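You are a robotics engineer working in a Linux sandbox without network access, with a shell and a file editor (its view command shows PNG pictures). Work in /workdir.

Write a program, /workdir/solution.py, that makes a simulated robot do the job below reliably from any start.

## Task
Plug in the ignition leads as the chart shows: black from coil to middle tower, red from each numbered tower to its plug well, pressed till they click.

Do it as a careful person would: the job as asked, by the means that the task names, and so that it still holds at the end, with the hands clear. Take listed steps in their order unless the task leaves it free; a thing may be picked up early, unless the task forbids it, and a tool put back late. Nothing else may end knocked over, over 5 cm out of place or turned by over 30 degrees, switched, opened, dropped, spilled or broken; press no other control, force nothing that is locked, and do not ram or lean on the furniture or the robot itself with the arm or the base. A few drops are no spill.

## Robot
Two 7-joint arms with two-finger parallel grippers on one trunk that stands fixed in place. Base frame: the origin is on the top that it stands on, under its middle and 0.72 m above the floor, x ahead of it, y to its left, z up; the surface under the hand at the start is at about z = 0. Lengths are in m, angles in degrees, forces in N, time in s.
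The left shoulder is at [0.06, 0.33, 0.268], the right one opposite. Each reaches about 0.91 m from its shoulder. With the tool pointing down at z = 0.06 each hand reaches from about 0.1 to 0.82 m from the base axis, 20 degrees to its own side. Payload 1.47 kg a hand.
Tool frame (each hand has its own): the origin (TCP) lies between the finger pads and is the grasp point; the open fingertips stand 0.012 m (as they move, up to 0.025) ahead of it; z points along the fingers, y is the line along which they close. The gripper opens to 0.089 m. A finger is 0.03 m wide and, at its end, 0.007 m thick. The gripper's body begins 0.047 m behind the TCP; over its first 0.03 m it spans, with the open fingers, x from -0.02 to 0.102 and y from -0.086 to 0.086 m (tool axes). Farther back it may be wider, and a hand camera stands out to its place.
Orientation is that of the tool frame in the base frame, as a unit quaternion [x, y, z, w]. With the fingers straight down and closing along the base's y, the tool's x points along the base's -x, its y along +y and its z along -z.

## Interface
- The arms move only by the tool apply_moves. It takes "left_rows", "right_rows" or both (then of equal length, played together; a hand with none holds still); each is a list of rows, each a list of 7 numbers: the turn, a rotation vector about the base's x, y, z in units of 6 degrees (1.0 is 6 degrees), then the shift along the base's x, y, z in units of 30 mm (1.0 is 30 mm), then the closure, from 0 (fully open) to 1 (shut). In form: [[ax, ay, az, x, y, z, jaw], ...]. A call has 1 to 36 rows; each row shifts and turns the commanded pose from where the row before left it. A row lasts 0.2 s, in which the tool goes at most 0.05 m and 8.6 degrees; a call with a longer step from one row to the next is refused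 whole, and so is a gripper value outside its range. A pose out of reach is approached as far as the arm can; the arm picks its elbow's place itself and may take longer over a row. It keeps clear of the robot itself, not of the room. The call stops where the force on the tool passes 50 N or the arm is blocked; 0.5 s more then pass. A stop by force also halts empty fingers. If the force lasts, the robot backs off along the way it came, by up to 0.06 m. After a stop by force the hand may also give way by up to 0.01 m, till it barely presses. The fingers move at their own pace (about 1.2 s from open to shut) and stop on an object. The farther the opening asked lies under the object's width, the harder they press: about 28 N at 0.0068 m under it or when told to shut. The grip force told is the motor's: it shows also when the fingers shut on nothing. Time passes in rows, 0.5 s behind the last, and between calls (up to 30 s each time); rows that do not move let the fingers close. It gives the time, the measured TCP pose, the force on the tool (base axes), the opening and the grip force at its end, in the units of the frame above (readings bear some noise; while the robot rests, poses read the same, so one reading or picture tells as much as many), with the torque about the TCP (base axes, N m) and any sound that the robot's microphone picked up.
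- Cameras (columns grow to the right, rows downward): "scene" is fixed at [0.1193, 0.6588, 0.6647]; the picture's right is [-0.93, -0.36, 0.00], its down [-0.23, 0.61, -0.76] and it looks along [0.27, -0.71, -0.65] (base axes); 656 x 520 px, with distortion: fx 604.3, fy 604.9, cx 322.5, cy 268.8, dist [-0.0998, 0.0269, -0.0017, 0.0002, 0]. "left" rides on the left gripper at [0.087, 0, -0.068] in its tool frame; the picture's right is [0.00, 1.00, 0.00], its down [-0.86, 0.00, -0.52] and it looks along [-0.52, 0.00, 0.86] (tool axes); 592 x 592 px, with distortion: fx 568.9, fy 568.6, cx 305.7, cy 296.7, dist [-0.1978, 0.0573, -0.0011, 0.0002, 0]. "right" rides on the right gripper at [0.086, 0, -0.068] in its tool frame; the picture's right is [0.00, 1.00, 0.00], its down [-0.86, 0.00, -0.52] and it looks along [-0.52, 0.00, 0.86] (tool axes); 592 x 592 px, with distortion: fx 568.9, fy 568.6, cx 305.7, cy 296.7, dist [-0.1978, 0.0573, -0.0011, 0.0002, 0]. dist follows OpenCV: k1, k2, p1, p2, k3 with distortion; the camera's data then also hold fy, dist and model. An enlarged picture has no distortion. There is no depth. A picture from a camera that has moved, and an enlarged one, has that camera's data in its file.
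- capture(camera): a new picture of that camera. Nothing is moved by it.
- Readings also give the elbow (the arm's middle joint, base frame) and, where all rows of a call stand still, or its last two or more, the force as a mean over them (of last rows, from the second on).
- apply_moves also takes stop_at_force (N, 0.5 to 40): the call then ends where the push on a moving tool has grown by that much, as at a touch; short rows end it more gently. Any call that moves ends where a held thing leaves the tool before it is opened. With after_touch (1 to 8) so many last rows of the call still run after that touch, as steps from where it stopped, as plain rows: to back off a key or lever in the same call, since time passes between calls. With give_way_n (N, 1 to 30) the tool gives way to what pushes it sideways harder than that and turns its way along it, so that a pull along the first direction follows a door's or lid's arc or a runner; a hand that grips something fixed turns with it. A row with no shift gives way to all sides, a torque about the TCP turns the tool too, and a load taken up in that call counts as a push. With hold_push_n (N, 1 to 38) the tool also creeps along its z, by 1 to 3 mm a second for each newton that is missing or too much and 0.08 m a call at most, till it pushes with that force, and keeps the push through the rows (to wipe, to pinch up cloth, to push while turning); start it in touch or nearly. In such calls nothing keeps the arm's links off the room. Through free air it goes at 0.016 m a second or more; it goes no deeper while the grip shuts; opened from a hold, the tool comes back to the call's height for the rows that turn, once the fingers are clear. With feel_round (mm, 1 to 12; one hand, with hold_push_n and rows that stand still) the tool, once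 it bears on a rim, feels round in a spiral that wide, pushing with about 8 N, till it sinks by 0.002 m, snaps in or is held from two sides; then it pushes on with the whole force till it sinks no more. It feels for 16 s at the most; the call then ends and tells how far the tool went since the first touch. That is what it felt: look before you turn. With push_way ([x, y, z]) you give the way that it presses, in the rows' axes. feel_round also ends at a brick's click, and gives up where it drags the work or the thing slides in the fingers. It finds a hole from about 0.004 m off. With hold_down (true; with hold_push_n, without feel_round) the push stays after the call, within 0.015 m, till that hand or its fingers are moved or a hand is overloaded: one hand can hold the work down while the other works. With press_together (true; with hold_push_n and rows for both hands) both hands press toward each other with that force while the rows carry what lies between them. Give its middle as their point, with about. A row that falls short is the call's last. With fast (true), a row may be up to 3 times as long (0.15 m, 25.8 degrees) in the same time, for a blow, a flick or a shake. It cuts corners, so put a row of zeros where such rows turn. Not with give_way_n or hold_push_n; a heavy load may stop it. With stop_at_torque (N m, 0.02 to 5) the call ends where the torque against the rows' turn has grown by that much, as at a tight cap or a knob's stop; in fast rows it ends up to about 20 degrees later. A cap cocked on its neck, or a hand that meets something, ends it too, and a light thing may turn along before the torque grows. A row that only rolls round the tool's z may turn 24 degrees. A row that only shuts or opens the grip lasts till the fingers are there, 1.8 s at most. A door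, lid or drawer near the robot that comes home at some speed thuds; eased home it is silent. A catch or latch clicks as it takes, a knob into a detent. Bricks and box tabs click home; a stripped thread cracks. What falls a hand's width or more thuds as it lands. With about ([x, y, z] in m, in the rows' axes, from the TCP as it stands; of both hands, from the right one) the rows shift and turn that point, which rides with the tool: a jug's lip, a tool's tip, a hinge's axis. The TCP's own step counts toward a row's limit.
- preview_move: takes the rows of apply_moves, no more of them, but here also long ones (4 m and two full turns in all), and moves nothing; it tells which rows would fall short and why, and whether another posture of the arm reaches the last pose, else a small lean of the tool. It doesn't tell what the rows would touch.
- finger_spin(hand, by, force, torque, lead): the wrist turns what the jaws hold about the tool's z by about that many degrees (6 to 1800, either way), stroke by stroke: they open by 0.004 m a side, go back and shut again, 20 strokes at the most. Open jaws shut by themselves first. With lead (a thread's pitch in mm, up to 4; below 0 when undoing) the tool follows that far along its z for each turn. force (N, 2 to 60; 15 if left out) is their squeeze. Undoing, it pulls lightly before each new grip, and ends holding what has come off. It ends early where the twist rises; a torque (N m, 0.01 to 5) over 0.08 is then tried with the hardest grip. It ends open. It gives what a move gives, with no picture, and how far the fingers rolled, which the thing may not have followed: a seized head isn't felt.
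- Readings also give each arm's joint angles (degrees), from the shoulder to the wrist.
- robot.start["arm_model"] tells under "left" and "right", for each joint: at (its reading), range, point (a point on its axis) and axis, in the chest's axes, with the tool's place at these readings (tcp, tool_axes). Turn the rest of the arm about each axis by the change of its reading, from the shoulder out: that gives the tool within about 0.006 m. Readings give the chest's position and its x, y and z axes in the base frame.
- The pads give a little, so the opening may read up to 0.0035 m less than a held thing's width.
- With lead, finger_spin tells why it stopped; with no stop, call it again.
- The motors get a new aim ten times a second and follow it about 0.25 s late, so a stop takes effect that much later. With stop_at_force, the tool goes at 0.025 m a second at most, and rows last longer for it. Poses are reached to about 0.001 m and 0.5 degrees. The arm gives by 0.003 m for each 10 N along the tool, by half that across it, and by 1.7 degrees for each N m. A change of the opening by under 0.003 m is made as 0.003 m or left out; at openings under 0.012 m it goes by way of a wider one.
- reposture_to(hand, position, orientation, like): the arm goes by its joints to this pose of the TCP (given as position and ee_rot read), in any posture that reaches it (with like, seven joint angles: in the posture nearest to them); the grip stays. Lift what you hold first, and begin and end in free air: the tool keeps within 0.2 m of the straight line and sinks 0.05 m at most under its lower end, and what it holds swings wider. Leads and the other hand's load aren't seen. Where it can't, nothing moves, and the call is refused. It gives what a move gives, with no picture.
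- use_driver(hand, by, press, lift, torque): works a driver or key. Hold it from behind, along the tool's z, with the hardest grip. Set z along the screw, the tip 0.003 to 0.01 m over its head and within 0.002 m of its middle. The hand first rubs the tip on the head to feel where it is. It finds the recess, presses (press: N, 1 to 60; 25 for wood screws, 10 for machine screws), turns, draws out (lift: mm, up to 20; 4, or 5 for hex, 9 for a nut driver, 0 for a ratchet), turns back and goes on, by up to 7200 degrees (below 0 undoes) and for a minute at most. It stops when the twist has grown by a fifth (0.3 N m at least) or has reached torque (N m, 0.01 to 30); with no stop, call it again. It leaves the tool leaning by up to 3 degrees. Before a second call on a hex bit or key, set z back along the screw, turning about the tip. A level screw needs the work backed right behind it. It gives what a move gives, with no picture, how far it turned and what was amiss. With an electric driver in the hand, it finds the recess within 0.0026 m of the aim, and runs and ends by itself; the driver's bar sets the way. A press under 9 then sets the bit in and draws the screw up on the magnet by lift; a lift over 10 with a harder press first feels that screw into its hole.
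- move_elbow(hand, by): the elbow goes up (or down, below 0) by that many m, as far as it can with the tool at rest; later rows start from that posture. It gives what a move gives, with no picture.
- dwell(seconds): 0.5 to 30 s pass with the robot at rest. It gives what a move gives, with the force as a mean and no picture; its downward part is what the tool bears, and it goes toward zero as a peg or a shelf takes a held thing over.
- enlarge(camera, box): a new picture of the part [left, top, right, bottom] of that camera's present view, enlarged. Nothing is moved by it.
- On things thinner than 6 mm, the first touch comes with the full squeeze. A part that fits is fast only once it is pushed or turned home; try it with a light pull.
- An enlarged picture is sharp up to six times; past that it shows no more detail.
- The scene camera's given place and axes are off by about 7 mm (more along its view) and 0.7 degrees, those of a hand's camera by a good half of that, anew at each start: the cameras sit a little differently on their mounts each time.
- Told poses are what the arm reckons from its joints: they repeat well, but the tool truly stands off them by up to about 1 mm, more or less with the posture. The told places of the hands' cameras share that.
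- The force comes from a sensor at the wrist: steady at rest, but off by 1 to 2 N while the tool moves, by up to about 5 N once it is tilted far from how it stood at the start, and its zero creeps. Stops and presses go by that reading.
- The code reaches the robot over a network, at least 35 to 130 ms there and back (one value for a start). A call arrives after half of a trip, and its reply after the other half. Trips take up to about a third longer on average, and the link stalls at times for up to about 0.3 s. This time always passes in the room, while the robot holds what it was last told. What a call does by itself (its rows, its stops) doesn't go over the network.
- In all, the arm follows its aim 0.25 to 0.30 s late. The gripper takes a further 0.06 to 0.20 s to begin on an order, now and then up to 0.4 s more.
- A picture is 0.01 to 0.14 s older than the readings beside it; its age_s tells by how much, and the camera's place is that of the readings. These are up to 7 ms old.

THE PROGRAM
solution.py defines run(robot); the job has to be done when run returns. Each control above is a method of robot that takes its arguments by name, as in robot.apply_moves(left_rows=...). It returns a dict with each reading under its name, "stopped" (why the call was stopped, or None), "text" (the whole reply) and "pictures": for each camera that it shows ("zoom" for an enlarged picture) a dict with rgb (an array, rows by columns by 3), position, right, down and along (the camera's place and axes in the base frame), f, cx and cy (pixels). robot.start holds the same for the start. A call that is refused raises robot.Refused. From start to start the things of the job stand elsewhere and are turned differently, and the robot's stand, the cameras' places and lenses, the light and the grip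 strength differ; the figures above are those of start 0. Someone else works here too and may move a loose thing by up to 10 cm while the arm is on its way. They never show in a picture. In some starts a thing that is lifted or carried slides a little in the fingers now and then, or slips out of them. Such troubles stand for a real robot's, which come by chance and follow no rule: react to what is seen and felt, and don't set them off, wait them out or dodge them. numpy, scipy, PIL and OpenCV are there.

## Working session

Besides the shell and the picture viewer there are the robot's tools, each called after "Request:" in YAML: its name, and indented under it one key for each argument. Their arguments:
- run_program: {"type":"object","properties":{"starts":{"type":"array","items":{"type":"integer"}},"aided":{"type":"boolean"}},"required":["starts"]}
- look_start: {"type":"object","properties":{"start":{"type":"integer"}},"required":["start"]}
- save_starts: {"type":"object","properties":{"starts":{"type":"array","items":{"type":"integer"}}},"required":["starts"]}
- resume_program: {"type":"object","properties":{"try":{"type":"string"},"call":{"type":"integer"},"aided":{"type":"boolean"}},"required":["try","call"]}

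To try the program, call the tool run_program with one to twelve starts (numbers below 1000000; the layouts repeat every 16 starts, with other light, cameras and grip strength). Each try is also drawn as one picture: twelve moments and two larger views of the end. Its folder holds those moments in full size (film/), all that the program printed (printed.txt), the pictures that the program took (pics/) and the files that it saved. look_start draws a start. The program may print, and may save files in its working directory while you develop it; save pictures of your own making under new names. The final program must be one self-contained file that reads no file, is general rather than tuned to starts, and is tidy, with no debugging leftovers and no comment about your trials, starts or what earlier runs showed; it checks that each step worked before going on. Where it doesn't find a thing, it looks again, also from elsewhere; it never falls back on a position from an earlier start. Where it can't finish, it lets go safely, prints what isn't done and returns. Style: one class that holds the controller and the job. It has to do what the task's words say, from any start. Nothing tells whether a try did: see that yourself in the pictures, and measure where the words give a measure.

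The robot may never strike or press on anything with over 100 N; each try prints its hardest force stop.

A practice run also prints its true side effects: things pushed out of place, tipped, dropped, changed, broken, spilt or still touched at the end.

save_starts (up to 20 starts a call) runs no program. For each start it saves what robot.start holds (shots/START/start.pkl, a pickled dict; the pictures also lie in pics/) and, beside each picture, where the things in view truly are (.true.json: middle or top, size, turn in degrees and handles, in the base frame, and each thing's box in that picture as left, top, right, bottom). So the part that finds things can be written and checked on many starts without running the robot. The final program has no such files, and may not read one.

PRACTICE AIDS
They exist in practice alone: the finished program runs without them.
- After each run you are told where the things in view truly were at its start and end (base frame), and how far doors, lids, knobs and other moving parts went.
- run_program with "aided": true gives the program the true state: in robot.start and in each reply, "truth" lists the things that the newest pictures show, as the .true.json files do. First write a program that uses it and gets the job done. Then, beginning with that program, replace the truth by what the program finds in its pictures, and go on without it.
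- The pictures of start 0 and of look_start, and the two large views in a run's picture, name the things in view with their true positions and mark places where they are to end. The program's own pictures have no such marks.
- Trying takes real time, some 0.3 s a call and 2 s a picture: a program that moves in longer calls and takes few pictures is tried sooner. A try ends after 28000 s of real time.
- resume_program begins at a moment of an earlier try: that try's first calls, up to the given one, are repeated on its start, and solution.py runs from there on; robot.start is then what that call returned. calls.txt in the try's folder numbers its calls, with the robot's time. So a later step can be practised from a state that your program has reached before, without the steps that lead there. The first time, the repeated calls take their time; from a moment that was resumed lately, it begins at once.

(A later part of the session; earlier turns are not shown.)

Request:
run_program:
  starts: [1,4,6,9,11,12,13,14]
  aided: true

```text
start 1: the program ran to its end; ended at 48 s after 34 calls; force stops 0; side effects: none; picture: runs/009_start1/film.png
truly, at the start (base frame, m): coil lead middle [0.193, 0.043, 0.005]; short lead boot middle [0.183, 0.182, 0.009], turned 15.0 degrees; short lead boot middle [0.203, -0.097, 0.009], turned -178.0 degrees; spark plug lead middle [0.27, 0.118, 0.005]; short lead boot middle [0.287, 0.302, 0.009], turned 172.0 degrees; long lead boot middle [0.235, -0.071, 0.009], turned -14.0 degrees; spark plug lead middle [0.265, 0.058, 0.011]; short lead boot middle [0.193, 0.228, 0.009], turned 23.0 degrees; long lead boot middle [0.325, -0.125, 0.009], turned -163.0 degrees; spark plug lead middle [0.339, 0.032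, 0.005]; short lead boot middle [0.33, 0.217, 0.009], turned 4.0 degrees; long lead boot middle [0.348, -0.16, 0.009], turned -175.0 degrees; ignition chart middle [0.609, 0.076, 0.133], turned -83.0 degrees; ignition rig middle [0.425, -0.013, 0.046], turned -86.0 degrees; fuse box lid middle [0.361, -0.523, 0.03], turned -87.0 degrees; main fuse middle [0.244, -0.484, 0.006], turned -87.0 degrees
truly, at the end (base frame, m): coil lead middle [0.193, 0.043, 0.005]; short lead boot middle [0.183, 0.182, 0.009], turned 15.0 degrees; short lead boot middle [0.203, -0.097, 0.009], turned -178.0 degrees; spark plug lead middle [0.27, 0.118, 0.005]; short lead boot middle [0.287, 0.302, 0.009], turned 172.0 degrees; spark plug lead middle [0.265, 0.058, 0.011]; short lead boot middle [0.193, 0.228, 0.009], turned 23.0 degrees; long lead boot middle [0.325, -0.125, 0.009], turned -163.0 degrees; spark plug lead middle [0.339, 0.032, 0.005]; short lead boot middle [0.33, 0.217, 0.009], turned 4.0 degrees; long lead boot middle [0.348, -0.16, 0.009], turned -175.0 degrees; ignition rig middle [0.425, -0.013, 0.046], turned -86.0 degrees; ignition chart middle [0.609, 0.076, 0.133], turned -83.0 degrees; main fuse middle [0.244, -0.484, 0.006], turned -87.0 degrees; fuse box lid middle [0.361, -0.523, 0.03], turned -87.0 degrees
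[1, 0, 1, 1, 1, 1, 1, 1, 1, 1, 1, 1]

start 4: the program ran to its end; ended at 40 s after 29 calls; force stops 0; side effects: none; picture: runs/009_start4/film.png
truly, at the start (base frame, m): coil lead middle [0.11, -0.068, 0.005]; short lead boot middle [0.091, 0.07, 0.009], turned 36.0 degrees; short lead boot middle [0.128, -0.206, 0.009], turned -174.0 degrees; spark plug lead middle [0.193, -0.061, 0.005]; short lead boot middle [0.217, 0.122, 0.009], turned -6.0 degrees; long lead boot middle [0.168, -0.252, 0.009], turned 174.0 degrees; spark plug lead middle [0.235, -0.146, 0.005]; short lead boot middle [0.257, 0.037, 0.009], turned -6.0 degrees; long lead boot middle [0.211, -0.337, 0.009], turned 175.0 degrees; spark plug lead middle [0.299, -0.027, 0.005]; short lead boot middle [0.338, 0.154, 0.009], turned -11.0 degrees; long lead boot middle [0.257, -0.215, 0.009], turned 170.0 degrees; ignition chart middle [0.573, -0.152, 0.133], turned -98.0 degrees; ignition rig middle [0.381, -0.147, 0.046], turned -95.0 degrees; fuse box lid middle [0.205, -0.643, 0.03], turned -98.0 degrees
truly, at the end (base frame, m): coil lead middle [0.11, -0.068, 0.005]; short lead boot middle [0.091, 0.07, 0.009], turned 36.0 degrees; spark plug lead middle [0.193, -0.061, 0.005]; short lead boot middle [0.217, 0.122, 0.009], turned -6.0 degrees; long lead boot middle [0.168, -0.252, 0.009], turned 174.0 degrees; spark plug lead middle [0.235, -0.146, 0.005]; short lead boot middle [0.257, 0.037, 0.009], turned -6.0 degrees; long lead boot middle [0.211, -0.337, 0.009], turned 175.0 degrees; spark plug lead middle [0.299, -0.027, 0.005]; short lead boot middle [0.338, 0.154, 0.009], turned -11.0 degrees; long lead boot middle [0.257, -0.215, 0.009], turned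 170.0 degrees; ignition rig middle [0.381, -0.147, 0.046], turned -95.0 degrees; ignition chart middle [0.573, -0.152, 0.133], turned -98.0 degrees
[1, 0, 0, 1, 1, 0, 1, 1, 1, 1, 1, 1]

start 6: the program ran to its end; ended at 53 s after 36 calls; force stops 0; side effects: none; picture: runs/009_start6/film.png
truly, at the start (base frame, m): coil lead middle [0.279, 0.097, 0.032]; short lead boot middle [0.153, 0.149, 0.009], turned 45.0 degrees; short lead boot middle [0.397, 0.046, 0.083], turned -177.0 degrees; spark plug lead middle [0.176, -0.047, 0.01]; short lead boot middle [0.126, 0.13, 0.008], turned -167.0 degrees; long lead boot middle [0.259, -0.22, 0.009], turned 28.0 degrees; spark plug lead middle [0.274, -0.029, 0.005]; short lead boot middle [0.243, 0.153, 0.009], turned 11.0 degrees; long lead boot middle [0.306, -0.219, 0.009], turned -168.0 degrees; spark plug lead middle [0.323, -0.02, 0.005]; short lead boot middle [0.29, 0.161, 0.009], turned 11.0 degrees; long lead boot middle [0.356, -0.211, 0.009], turned -168.0 degrees; ignition chart middle [0.598, 0.057, 0.133], turned -81.0 degrees; ignition rig middle [0.414, 0.023, 0.046], turned -85.0 degrees
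truly, at the end (base frame, m): coil lead middle [0.279, 0.097, 0.032]; short lead boot middle [0.153, 0.149, 0.009], turned 43.0 degrees; short lead boot middle [0.398, 0.046, 0.083], turned -176.0 degrees; spark plug lead middle [0.176, -0.047, 0.01]; short lead boot middle [0.126, 0.13, 0.008], turned -167.0 degrees; long lead boot middle [0.259, -0.22, 0.009], turned 28.0 degrees; spark plug lead middle [0.274, -0.029, 0.005]; short lead boot middle [0.243, 0.153, 0.009], turned 11.0 degrees; long lead boot middle [0.306, -0.219, 0.009], turned -168.0 degrees; spark plug lead middle [0.323, -0.02, 0.005]; short lead boot middle [0.29, 0.161, 0.009], turned 11.0 degrees; long lead boot middle [0.356, -0.211, 0.009], turned -168.0 degrees; ignition rig middle [0.414, 0.023, 0.046], turned -85.0 degrees; ignition chart middle [0.598, 0.057, 0.133], turned -81.0 degrees; fuse box lid middle [0.387, -0.532, 0.03], turned -81.0 degrees
[1, 0, 1, 1, 1, 1, 1, 1, 1, 1, 1, 1]

start 9: the program ran to its end; ended at 45 s after 32 calls; force stops 0; side effects: none; picture: runs/009_start9/film.png
truly, at the start (base frame, m): coil lead middle [0.181, -0.042, 0.005]; short lead boot middle [0.159, 0.096, 0.009], turned 19.0 degrees; short lead boot middle [0.204, -0.18, 0.009], turned -173.0 degrees; spark plug lead middle [0.378, -0.129, 0.005]; short lead boot middle [0.328, 0.049, 0.008], turned 18.0 degrees; long lead boot middle [0.418, -0.318, 0.008], turned -169.0 degrees; spark plug lead middle [0.269, 0.046, 0.005]; short lead boot middle [0.258, 0.23, 0.009], turned 5.0 degrees; long lead boot middle [0.28, -0.147, 0.009], turned -174.0 degrees; spark plug lead middle [0.344, 0.106, 0.011]; short lead boot middle [0.39, 0.283, 0.009], turned -13.0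 degrees; long lead boot middle [0.253, -0.06, 0.01], turned 164.0 degrees; ignition rig middle [0.45, -0.04, 0.049], turned -81.0 degrees; ignition chart middle [0.607, 0.031, 0.133], turned -81.0 degrees; fuse box lid middle [0.399, -0.559, 0.03], turned -81.0 degrees
truly, at the end (base frame, m): coil lead middle [0.181, -0.042, 0.005]; short lead boot middle [0.159, 0.096, 0.009], turned 19.0 degrees; short lead boot middle [0.204, -0.18, 0.009], turned -173.0 degrees; spark plug lead middle [0.378, -0.129, 0.005]; short lead boot middle [0.328, 0.049, 0.008], turned 18.0 degrees; long lead boot middle [0.418, -0.318, 0.008], turned -169.0 degrees; spark plug lead middle [0.269, 0.046, 0.005]; short lead boot middle [0.258, 0.23, 0.009], turned 5.0 degrees; long lead boot middle [0.28, -0.147, 0.009], turned -174.0 degrees; spark plug lead middle [0.344, 0.106, 0.011]; short lead boot middle [0.39, 0.283, 0.009], turned -13.0 degrees; long lead boot middle [0.253, -0.06, 0.01], turned 164.0 degrees; ignition rig middle [0.45, -0.04, 0.049], turned -81.0 degrees; ignition chart middle [0.607, 0.031, 0.133], turned -81.0 degrees
[1, 0, 0, 1, 1, 1, 1, 1, 1, 1, 1, 1]

start 11: the program ran to its end; ended at 51 s after 35 calls; force stops 0; side effects: none; picture: runs/009_start11/film.png
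truly, at the start (base frame, m): coil lead middle [0.157, -0.053, 0.005]; short lead boot middle [0.173, 0.085, 0.009], turned 22.0 degrees; short lead boot middle [0.14, -0.192, 0.009], turned 171.0 degrees; spark plug lead middle [0.239, 0.155, 0.005]; long lead boot middle [0.273, -0.035, 0.008], turned -169.0 degrees; spark plug lead middle [0.258, 0.075, 0.013]; short lead boot middle [0.296, 0.255, 0.009], turned 167.0 degrees; long lead boot middle [0.237, -0.116, 0.008], turned -6.0 degrees; spark plug lead middle [0.285, -0.028, 0.005]; short lead boot middle [0.269, 0.156, 0.009], turned 6.0 degrees; long lead boot middle [0.301, -0.22, 0.009], turned -175.0 degrees; ignition rig middle [0.402, 0.027, 0.046], turned -80.0 degrees; ignition chart middle [0.587, 0.077, 0.133], turned -85.0 degrees; fuse box lid middle [0.336, -0.496, 0.03], turned -85.0 degrees
truly, at the end (base frame, m): coil lead middle [0.157, -0.053, 0.005]; short lead boot middle [0.173, 0.085, 0.009], turned 22.0 degrees; short lead boot middle [0.14, -0.192, 0.009], turned 171.0 degrees; spark plug lead middle [0.239, 0.155, 0.005]; short lead boot middle [0.212, 0.338, 0.008], turned 6.0 degrees; long lead boot middle [0.273, -0.035, 0.008], turned -169.0 degrees; spark plug lead middle [0.258, 0.075, 0.013]; short lead boot middle [0.296, 0.255, 0.009], turned 167.0 degrees; long lead boot middle [0.237, -0.116, 0.008], turned -6.0 degrees; spark plug lead middle [0.285, -0.028, 0.005]; short lead boot middle [0.269, 0.156, 0.009], turned 6.0 degrees; long lead boot middle [0.301, -0.22, 0.009], turned -175.0 degrees; ignition rig middle [0.402, 0.027, 0.046], turned -80.0 degrees; main fuse middle [0.218, -0.461, 0.006], turned -85.0 degrees; fuse box lid middle [0.336, -0.496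, 0.03], turned -85.0 degrees; ignition chart middle [0.587, 0.077, 0.133], turned -85.0 degrees
[1, 0, 1, 1, 1, 1, 1, 1, 1, 1, 1, 1]

start 12: the program crashed; ended at 39 s after 31 calls; force stops 0; side effects: none; picture: runs/009_start12/film.png
truly, at the start (base frame, m): coil lead middle [0.169, 0.176, 0.005]; short lead boot middle [0.155, 0.315, 0.009], turned 34.0 degrees; short lead boot middle [0.183, 0.037, 0.009], turned -176.0 degrees; spark plug lead middle [0.236, 0.148, 0.005]; short lead boot middle [0.221, 0.332, 0.009], turned 6.0 degrees; long lead boot middle [0.251, -0.044, 0.009], turned -173.0 degrees; spark plug lead middle [0.288, 0.045, 0.005]; short lead boot middle [0.277, 0.229, 0.009], turned 5.0 degrees; long lead boot middle [0.299, -0.148, 0.009], turned -175.0 degrees; spark plug lead middle [0.316, 0.177, 0.005]; short lead boot middle [0.306, 0.361, 0.009], turned 4.0 degrees; long lead boot middle [0.326, -0.016, 0.009], turned -175.0 degrees; ignition rig middle [0.424, 0.085, 0.046], turned -84.0 degrees; ignition chart middle [0.603, 0.169, 0.133], turned -82.0 degrees
truly, at the end (base frame, m): coil lead middle [0.169, 0.176, 0.005]; short lead boot middle [0.155, 0.315, 0.009], turned 34.0 degrees; short lead boot middle [0.183, 0.037, 0.009], turned -176.0 degrees; spark plug lead middle [0.236, 0.148, 0.005]; short lead boot middle [0.221, 0.332, 0.009], turned 6.0 degrees; long lead boot middle [0.251, -0.044, 0.009], turned -173.0 degrees; spark plug lead middle [0.288, 0.045, 0.005]; short lead boot middle [0.277, 0.229, 0.009], turned 5.0 degrees; spark plug lead middle [0.316, 0.177, 0.005]; short lead boot middle [0.306, 0.361, 0.009], turned 4.0 degrees; ignition rig middle [0.424, 0.085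, 0.046], turned -84.0 degrees; ignition chart middle [0.603, 0.169, 0.133], turned -82.0 degrees
[1, 0, 1, 1, 1, 1, 1, 0, 1, 1]
Traceback (most recent call last):
  File "solution.py", line 381, in run
    look(h,b['centre'],.17,-90*sd,-45); snap(h,'boot')
    ~~~~^^^^^^^^^^^^^^^^^^^^^^^^^^^^^^
  File "solution.py", line 368, in look
    R=leaning(hd,lean); t0=time.time(); ok=s.travel(h,np.array(t)-R@(CAMERA_LOOK*dist+CAMERA_PLACE),R); out.append(int(ok))
                                           ~~~~~~~~^^^^^^^^^^^^^^^^^^^^^^^^^^^^^^^^^^^^^^^^^^^^^^^^^^^
  File "solution.py", line 353, in travel
    self.go_by_joints(hand, posture)
    ~~~~~~~~~~~~~~~~~^^^^^^^^^^^^^^^
  File "solution.py", line 322, in go_by_joints
    raise RuntimeError(f"the {hand} arm did not get to its place")
RuntimeError: the right arm did not get to its place

start 13: the program ran to its end; ended at 46 s after 32 calls; force stops 0; side effects: none; picture: runs/009_start13/film.png
truly, at the start (base frame, m): coil lead middle [0.175, 0.016, 0.005]; short lead boot middle [0.153, 0.154, 0.009], turned 38.0 degrees; short lead boot middle [0.198, -0.121, 0.009], turned -173.0 degrees; spark plug lead middle [0.236, 0.089, 0.005]; short lead boot middle [0.211, 0.272, 0.009], turned 9.0 degrees; long lead boot middle [0.262, -0.102, 0.009], turned -170.0 degrees; spark plug lead middle [0.273, 0.104, 0.005]; short lead boot middle [0.243, 0.286, 0.009], turned 11.0 degrees; long lead boot middle [0.304, -0.086, 0.009], turned -169.0 degrees; spark plug lead middle [0.323, 0.067, 0.005]; short lead boot middle [0.287, 0.248, 0.009], turned 13.0 degrees; long lead boot middle [0.361, -0.122, 0.009], turned -167.0 degrees; ignition rig middle [0.41, 0.143, 0.046], turned -78.0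 degrees; ignition chart middle [0.6, 0.142, 0.133], turned -83.0 degrees
truly, at the end (base frame, m): coil lead middle [0.175, 0.016, 0.005]; short lead boot middle [0.153, 0.154, 0.009], turned 38.0 degrees; spark plug lead middle [0.236, 0.089, 0.005]; short lead boot middle [0.211, 0.272, 0.009], turned 9.0 degrees; long lead boot middle [0.262, -0.102, 0.009], turned -170.0 degrees; spark plug lead middle [0.273, 0.104, 0.005]; short lead boot middle [0.243, 0.286, 0.009], turned 11.0 degrees; long lead boot middle [0.304, -0.086, 0.009], turned -169.0 degrees; spark plug lead middle [0.323, 0.067, 0.005]; short lead boot middle [0.287, 0.248, 0.009], turned 13.0 degrees; long lead boot middle [0.361, -0.122, 0.009], turned -167.0 degrees; ignition rig middle [0.41, 0.143, 0.046], turned -78.0 degrees; ignition chart middle [0.6, 0.142, 0.133], turned -83.0 degrees; main fuse middle [0.261, -0.429, 0.006], turned -83.0 degrees; fuse box lid middle [0.381, -0.459, 0.03], turned -83.0 degrees
[1, 0, 1, 1, 1, 1, 1, 0, 1, 1, 1, 1]

start 14: the program ran to its end; ended at 55 s after 36 calls; force stops 0; side effects: none; picture: runs/009_start14/film.png
truly, at the start (base frame, m): coil lead middle [0.148, -0.108, 0.005]; short lead boot middle [0.151, 0.032, 0.009], turned 27.0 degrees; short lead boot middle [0.146, -0.247, 0.009], turned 177.0 degrees; spark plug lead middle [0.272, 0.066, 0.005]; short lead boot middle [0.297, 0.249, 0.009], turned -7.0 degrees; long lead boot middle [0.245, -0.125, 0.009], turned 174.0 degrees; spark plug lead middle [0.332, -0.135, 0.005]; short lead boot middle [0.348, 0.049, 0.009], turned -4.0 degrees; long lead boot middle [0.315, -0.327, 0.009], turned 177.0 degrees; spark plug lead middle [0.287,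 -0.059, 0.005]; short lead boot middle [0.319, 0.123, 0.009], turned -9.0 degrees; long lead boot middle [0.252, -0.249, 0.009], turned 172.0 degrees; ignition rig middle [0.435, -0.023, 0.046], turned -100.0 degrees; ignition chart middle [0.613, -0.068, 0.133], turned -97.0 degrees
truly, at the end (base frame, m): coil lead middle [0.148, -0.108, 0.005]; short lead boot middle [0.15, 0.032, 0.009], turned -1.0 degrees; short lead boot middle [0.146, -0.247, 0.009], turned 179.0 degrees; spark plug lead middle [0.272, 0.066, 0.005]; short lead boot middle [0.297, 0.249, 0.009], turned -8.0 degrees; long lead boot middle [0.245, -0.125, 0.009], turned 172.0 degrees; spark plug lead middle [0.332, -0.135, 0.005]; short lead boot middle [0.348, 0.049, 0.009], turned -4.0 degrees; long lead boot middle [0.315, -0.327, 0.009], turned 177.0 degrees; spark plug lead middle [0.287, -0.059, 0.005]; short lead boot middle [0.319, 0.123, 0.009], turned -9.0 degrees; long lead boot middle [0.252, -0.249, 0.009], turned 172.0 degrees; ignition rig middle [0.435, -0.023, 0.046], turned -100.0 degrees; main fuse middle [0.144, -0.522, 0.006], turned -97.0 degrees; ignition chart middle [0.613, -0.068, 0.133], turned -97.0 degrees; fuse box lid middle [0.253, -0.58, 0.03], turned -97.0 degrees
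[1, 0, 1, 1, 1, 1, 1, 1, 1, 1, 1, 1]
```

```bash
cd /workdir && ls && cat src/00_head.py
```

```text
M0.pkl
air0.pkl
air16.pkl
armconst.py
devlib.py
e1.py
e2.py
e3.py
e4.py
e5.py
e6.py
e7.py
k1.py
kin.py
last.sh
m1.py
mont.py
pics
runs
shots
solution.py
src
start0
survey0.pkl
v
"""Plug in the ignition leads: black from the coil to the middle tower, red from each tower to its well.

One hand lifts a lead by a boot and holds it up, the other takes the boot that hangs free, and each
then presses its boot into its socket. The hands lean by 45 degrees against the boots, so that a
boot taken off the table can stand upright without a change of grip.

A boot's place is the middle of its shoulder (the face that seats on a socket), and its axis points
to its tip. The rig's frame has x from the coil to the wells and y toward the chart.
"""
from types import SimpleNamespace as Record

import cv2
import numpy as np
from scipy.optimize import least_squares
from scipy.spatial.transform import Rotation

HANDS = ("left", "right")
OTHER = {"left": "right", "right": "left"}
SIDE = {"left": 1, "right": -1}
UP = np.array([0.0, 0.0, 1.0])

# The hand, in its tool frame.
FULL_OPENING = 0.0888
FINGERTIP = 0.024
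FINGER_HALF_WIDTH = 0.015
CAMERA_PLACE = np.array([0.0865, 0.0, -0.0677])
CAMERA_LOOK = np.array([-0.517, 0.0, 0.856])
HAND_BALLS = np.array([  # x, y, z, radius; the fingers come first
    [0, 0.016, 0.004, 0.012], [0, -0.016, 0.004, 0.012],
    [0, 0.03, -0.025, 0.016], [0, -0.03, -0.025, 0.016],
    [0, 0.052, -0.047, 0.013], [0, -0.052, -0.047, 0.013],
    [0, 0.025, -0.07, 0.03], [0, -0.025, -0.07, 0.03],
    [0, 0.02, -0.105, 0.035], [0, -0.02, -0.105, 0.035],
    [-0.04, 0, -0.098, 0.024], [0.093, 0, -0.083, 0.021], [0.06, 0, -0.108, 0.012],
    [0, 0, -0.14, 0.05], [0, 0, -0.195, 0.052], [0, 0, -0.25, 0.06]])
LEAN = 45.0

# The boots.
BODY_RADIUS = 0.0085
BODY_LENGTH = 0.026
CONE_LENGTH = 0.010
CABLE_RADIUS = 0.0037
KINDS = {
    "black": Record(body="dark", tip="brass", tip_length=0.013, tip_radius=0.004),
    "short": Record(body="red", tip="brass", tip_length=0.013, tip_radius=0.004),
    "long": Record(body="red", tip="dark", tip_length=0.030, tip_radius=0.0058)}

# The sockets' mouths in the rig's frame, and the heading of the fingers that keeps the hand
# clear of the boots that are plugged in before.
SOCKETS = {
    "coil": Record(place=(-0.160, 0.0, 0.092), heading=30),
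    "middle tower": Record(place=(-0.062, 0.0, 0.090), heading=150),
    "tower 1": Record(place=(-0.062, -0.030, 0.086), heading=60),
    "tower 2": Record(place=(-0.036, 0.015, 0.086), heading=135),
    "tower 3": Record(place=(-0.088, 0.015, 0.086), heading=-45),
    "well 1": Record(place=(0.055, 0.0, 0.060), heading=105),
    "well 2": Record(place=(0.105, 0.0, 0.060), heading=105),
    "well 3": Record(place=(0.155, 0.0, 0.060), heading=150)}


def unit(v):
    v = np.asarray(v, float)
    return v / np.maximum(np.linalg.norm(v, axis=-1, keepdims=True), 1e-12)


def turn(axis, degrees):
    return Rotation.from_rotvec(unit(axis) * degrees, degrees=True).as_matrix()


def turn_between(start, end):
    """The rotation vector, in degrees and base axes, that takes one orientation to another."""
    return Rotation.from_matrix(end @ np.swapaxes(start, -1, -2)).as_rotvec(degrees=True)


def heading_of(v):
    return np.degrees(np.arctan2(v[1], v[0]))


def leaning(heading, lean):
    """Tool axes with the fingers swung up from straight down toward a heading, the camera behind."""
    return turn(UP, heading) @ turn((0, 1, 0), -lean) @ np.diag([-1.0, 1.0, -1.0])


def box_distance(points, middle, half):
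    out = np.abs(points - middle) - half
    return np.linalg.norm(np.maximum(out, 0), axis=-1) + np.minimum(out.max(-1), 0)


def ramp(x, low, high):
    return np.clip((x - low) / (high - low), 0, 1)


class LeadFitter:
    """The controller and the job. A step that fails raises RuntimeError, and the job takes stock."""

    def __init__(self, robot):
        self.robot = robot
        self.reading = robot.start
        self.random = np.random.default_rng(0)
        self.arms = {hand: self.read_arm(hand) for hand in HANDS}
        self.jaw = {hand: 0.0 for hand in HANDS}
        self.held = {hand: None for hand in HANDS}
        self.mount = {hand: np.zeros(6) for hand in HANDS}
        self.table_colour = {}
        self.rig = None
        self.chart = None
        self.plugged = {}
```

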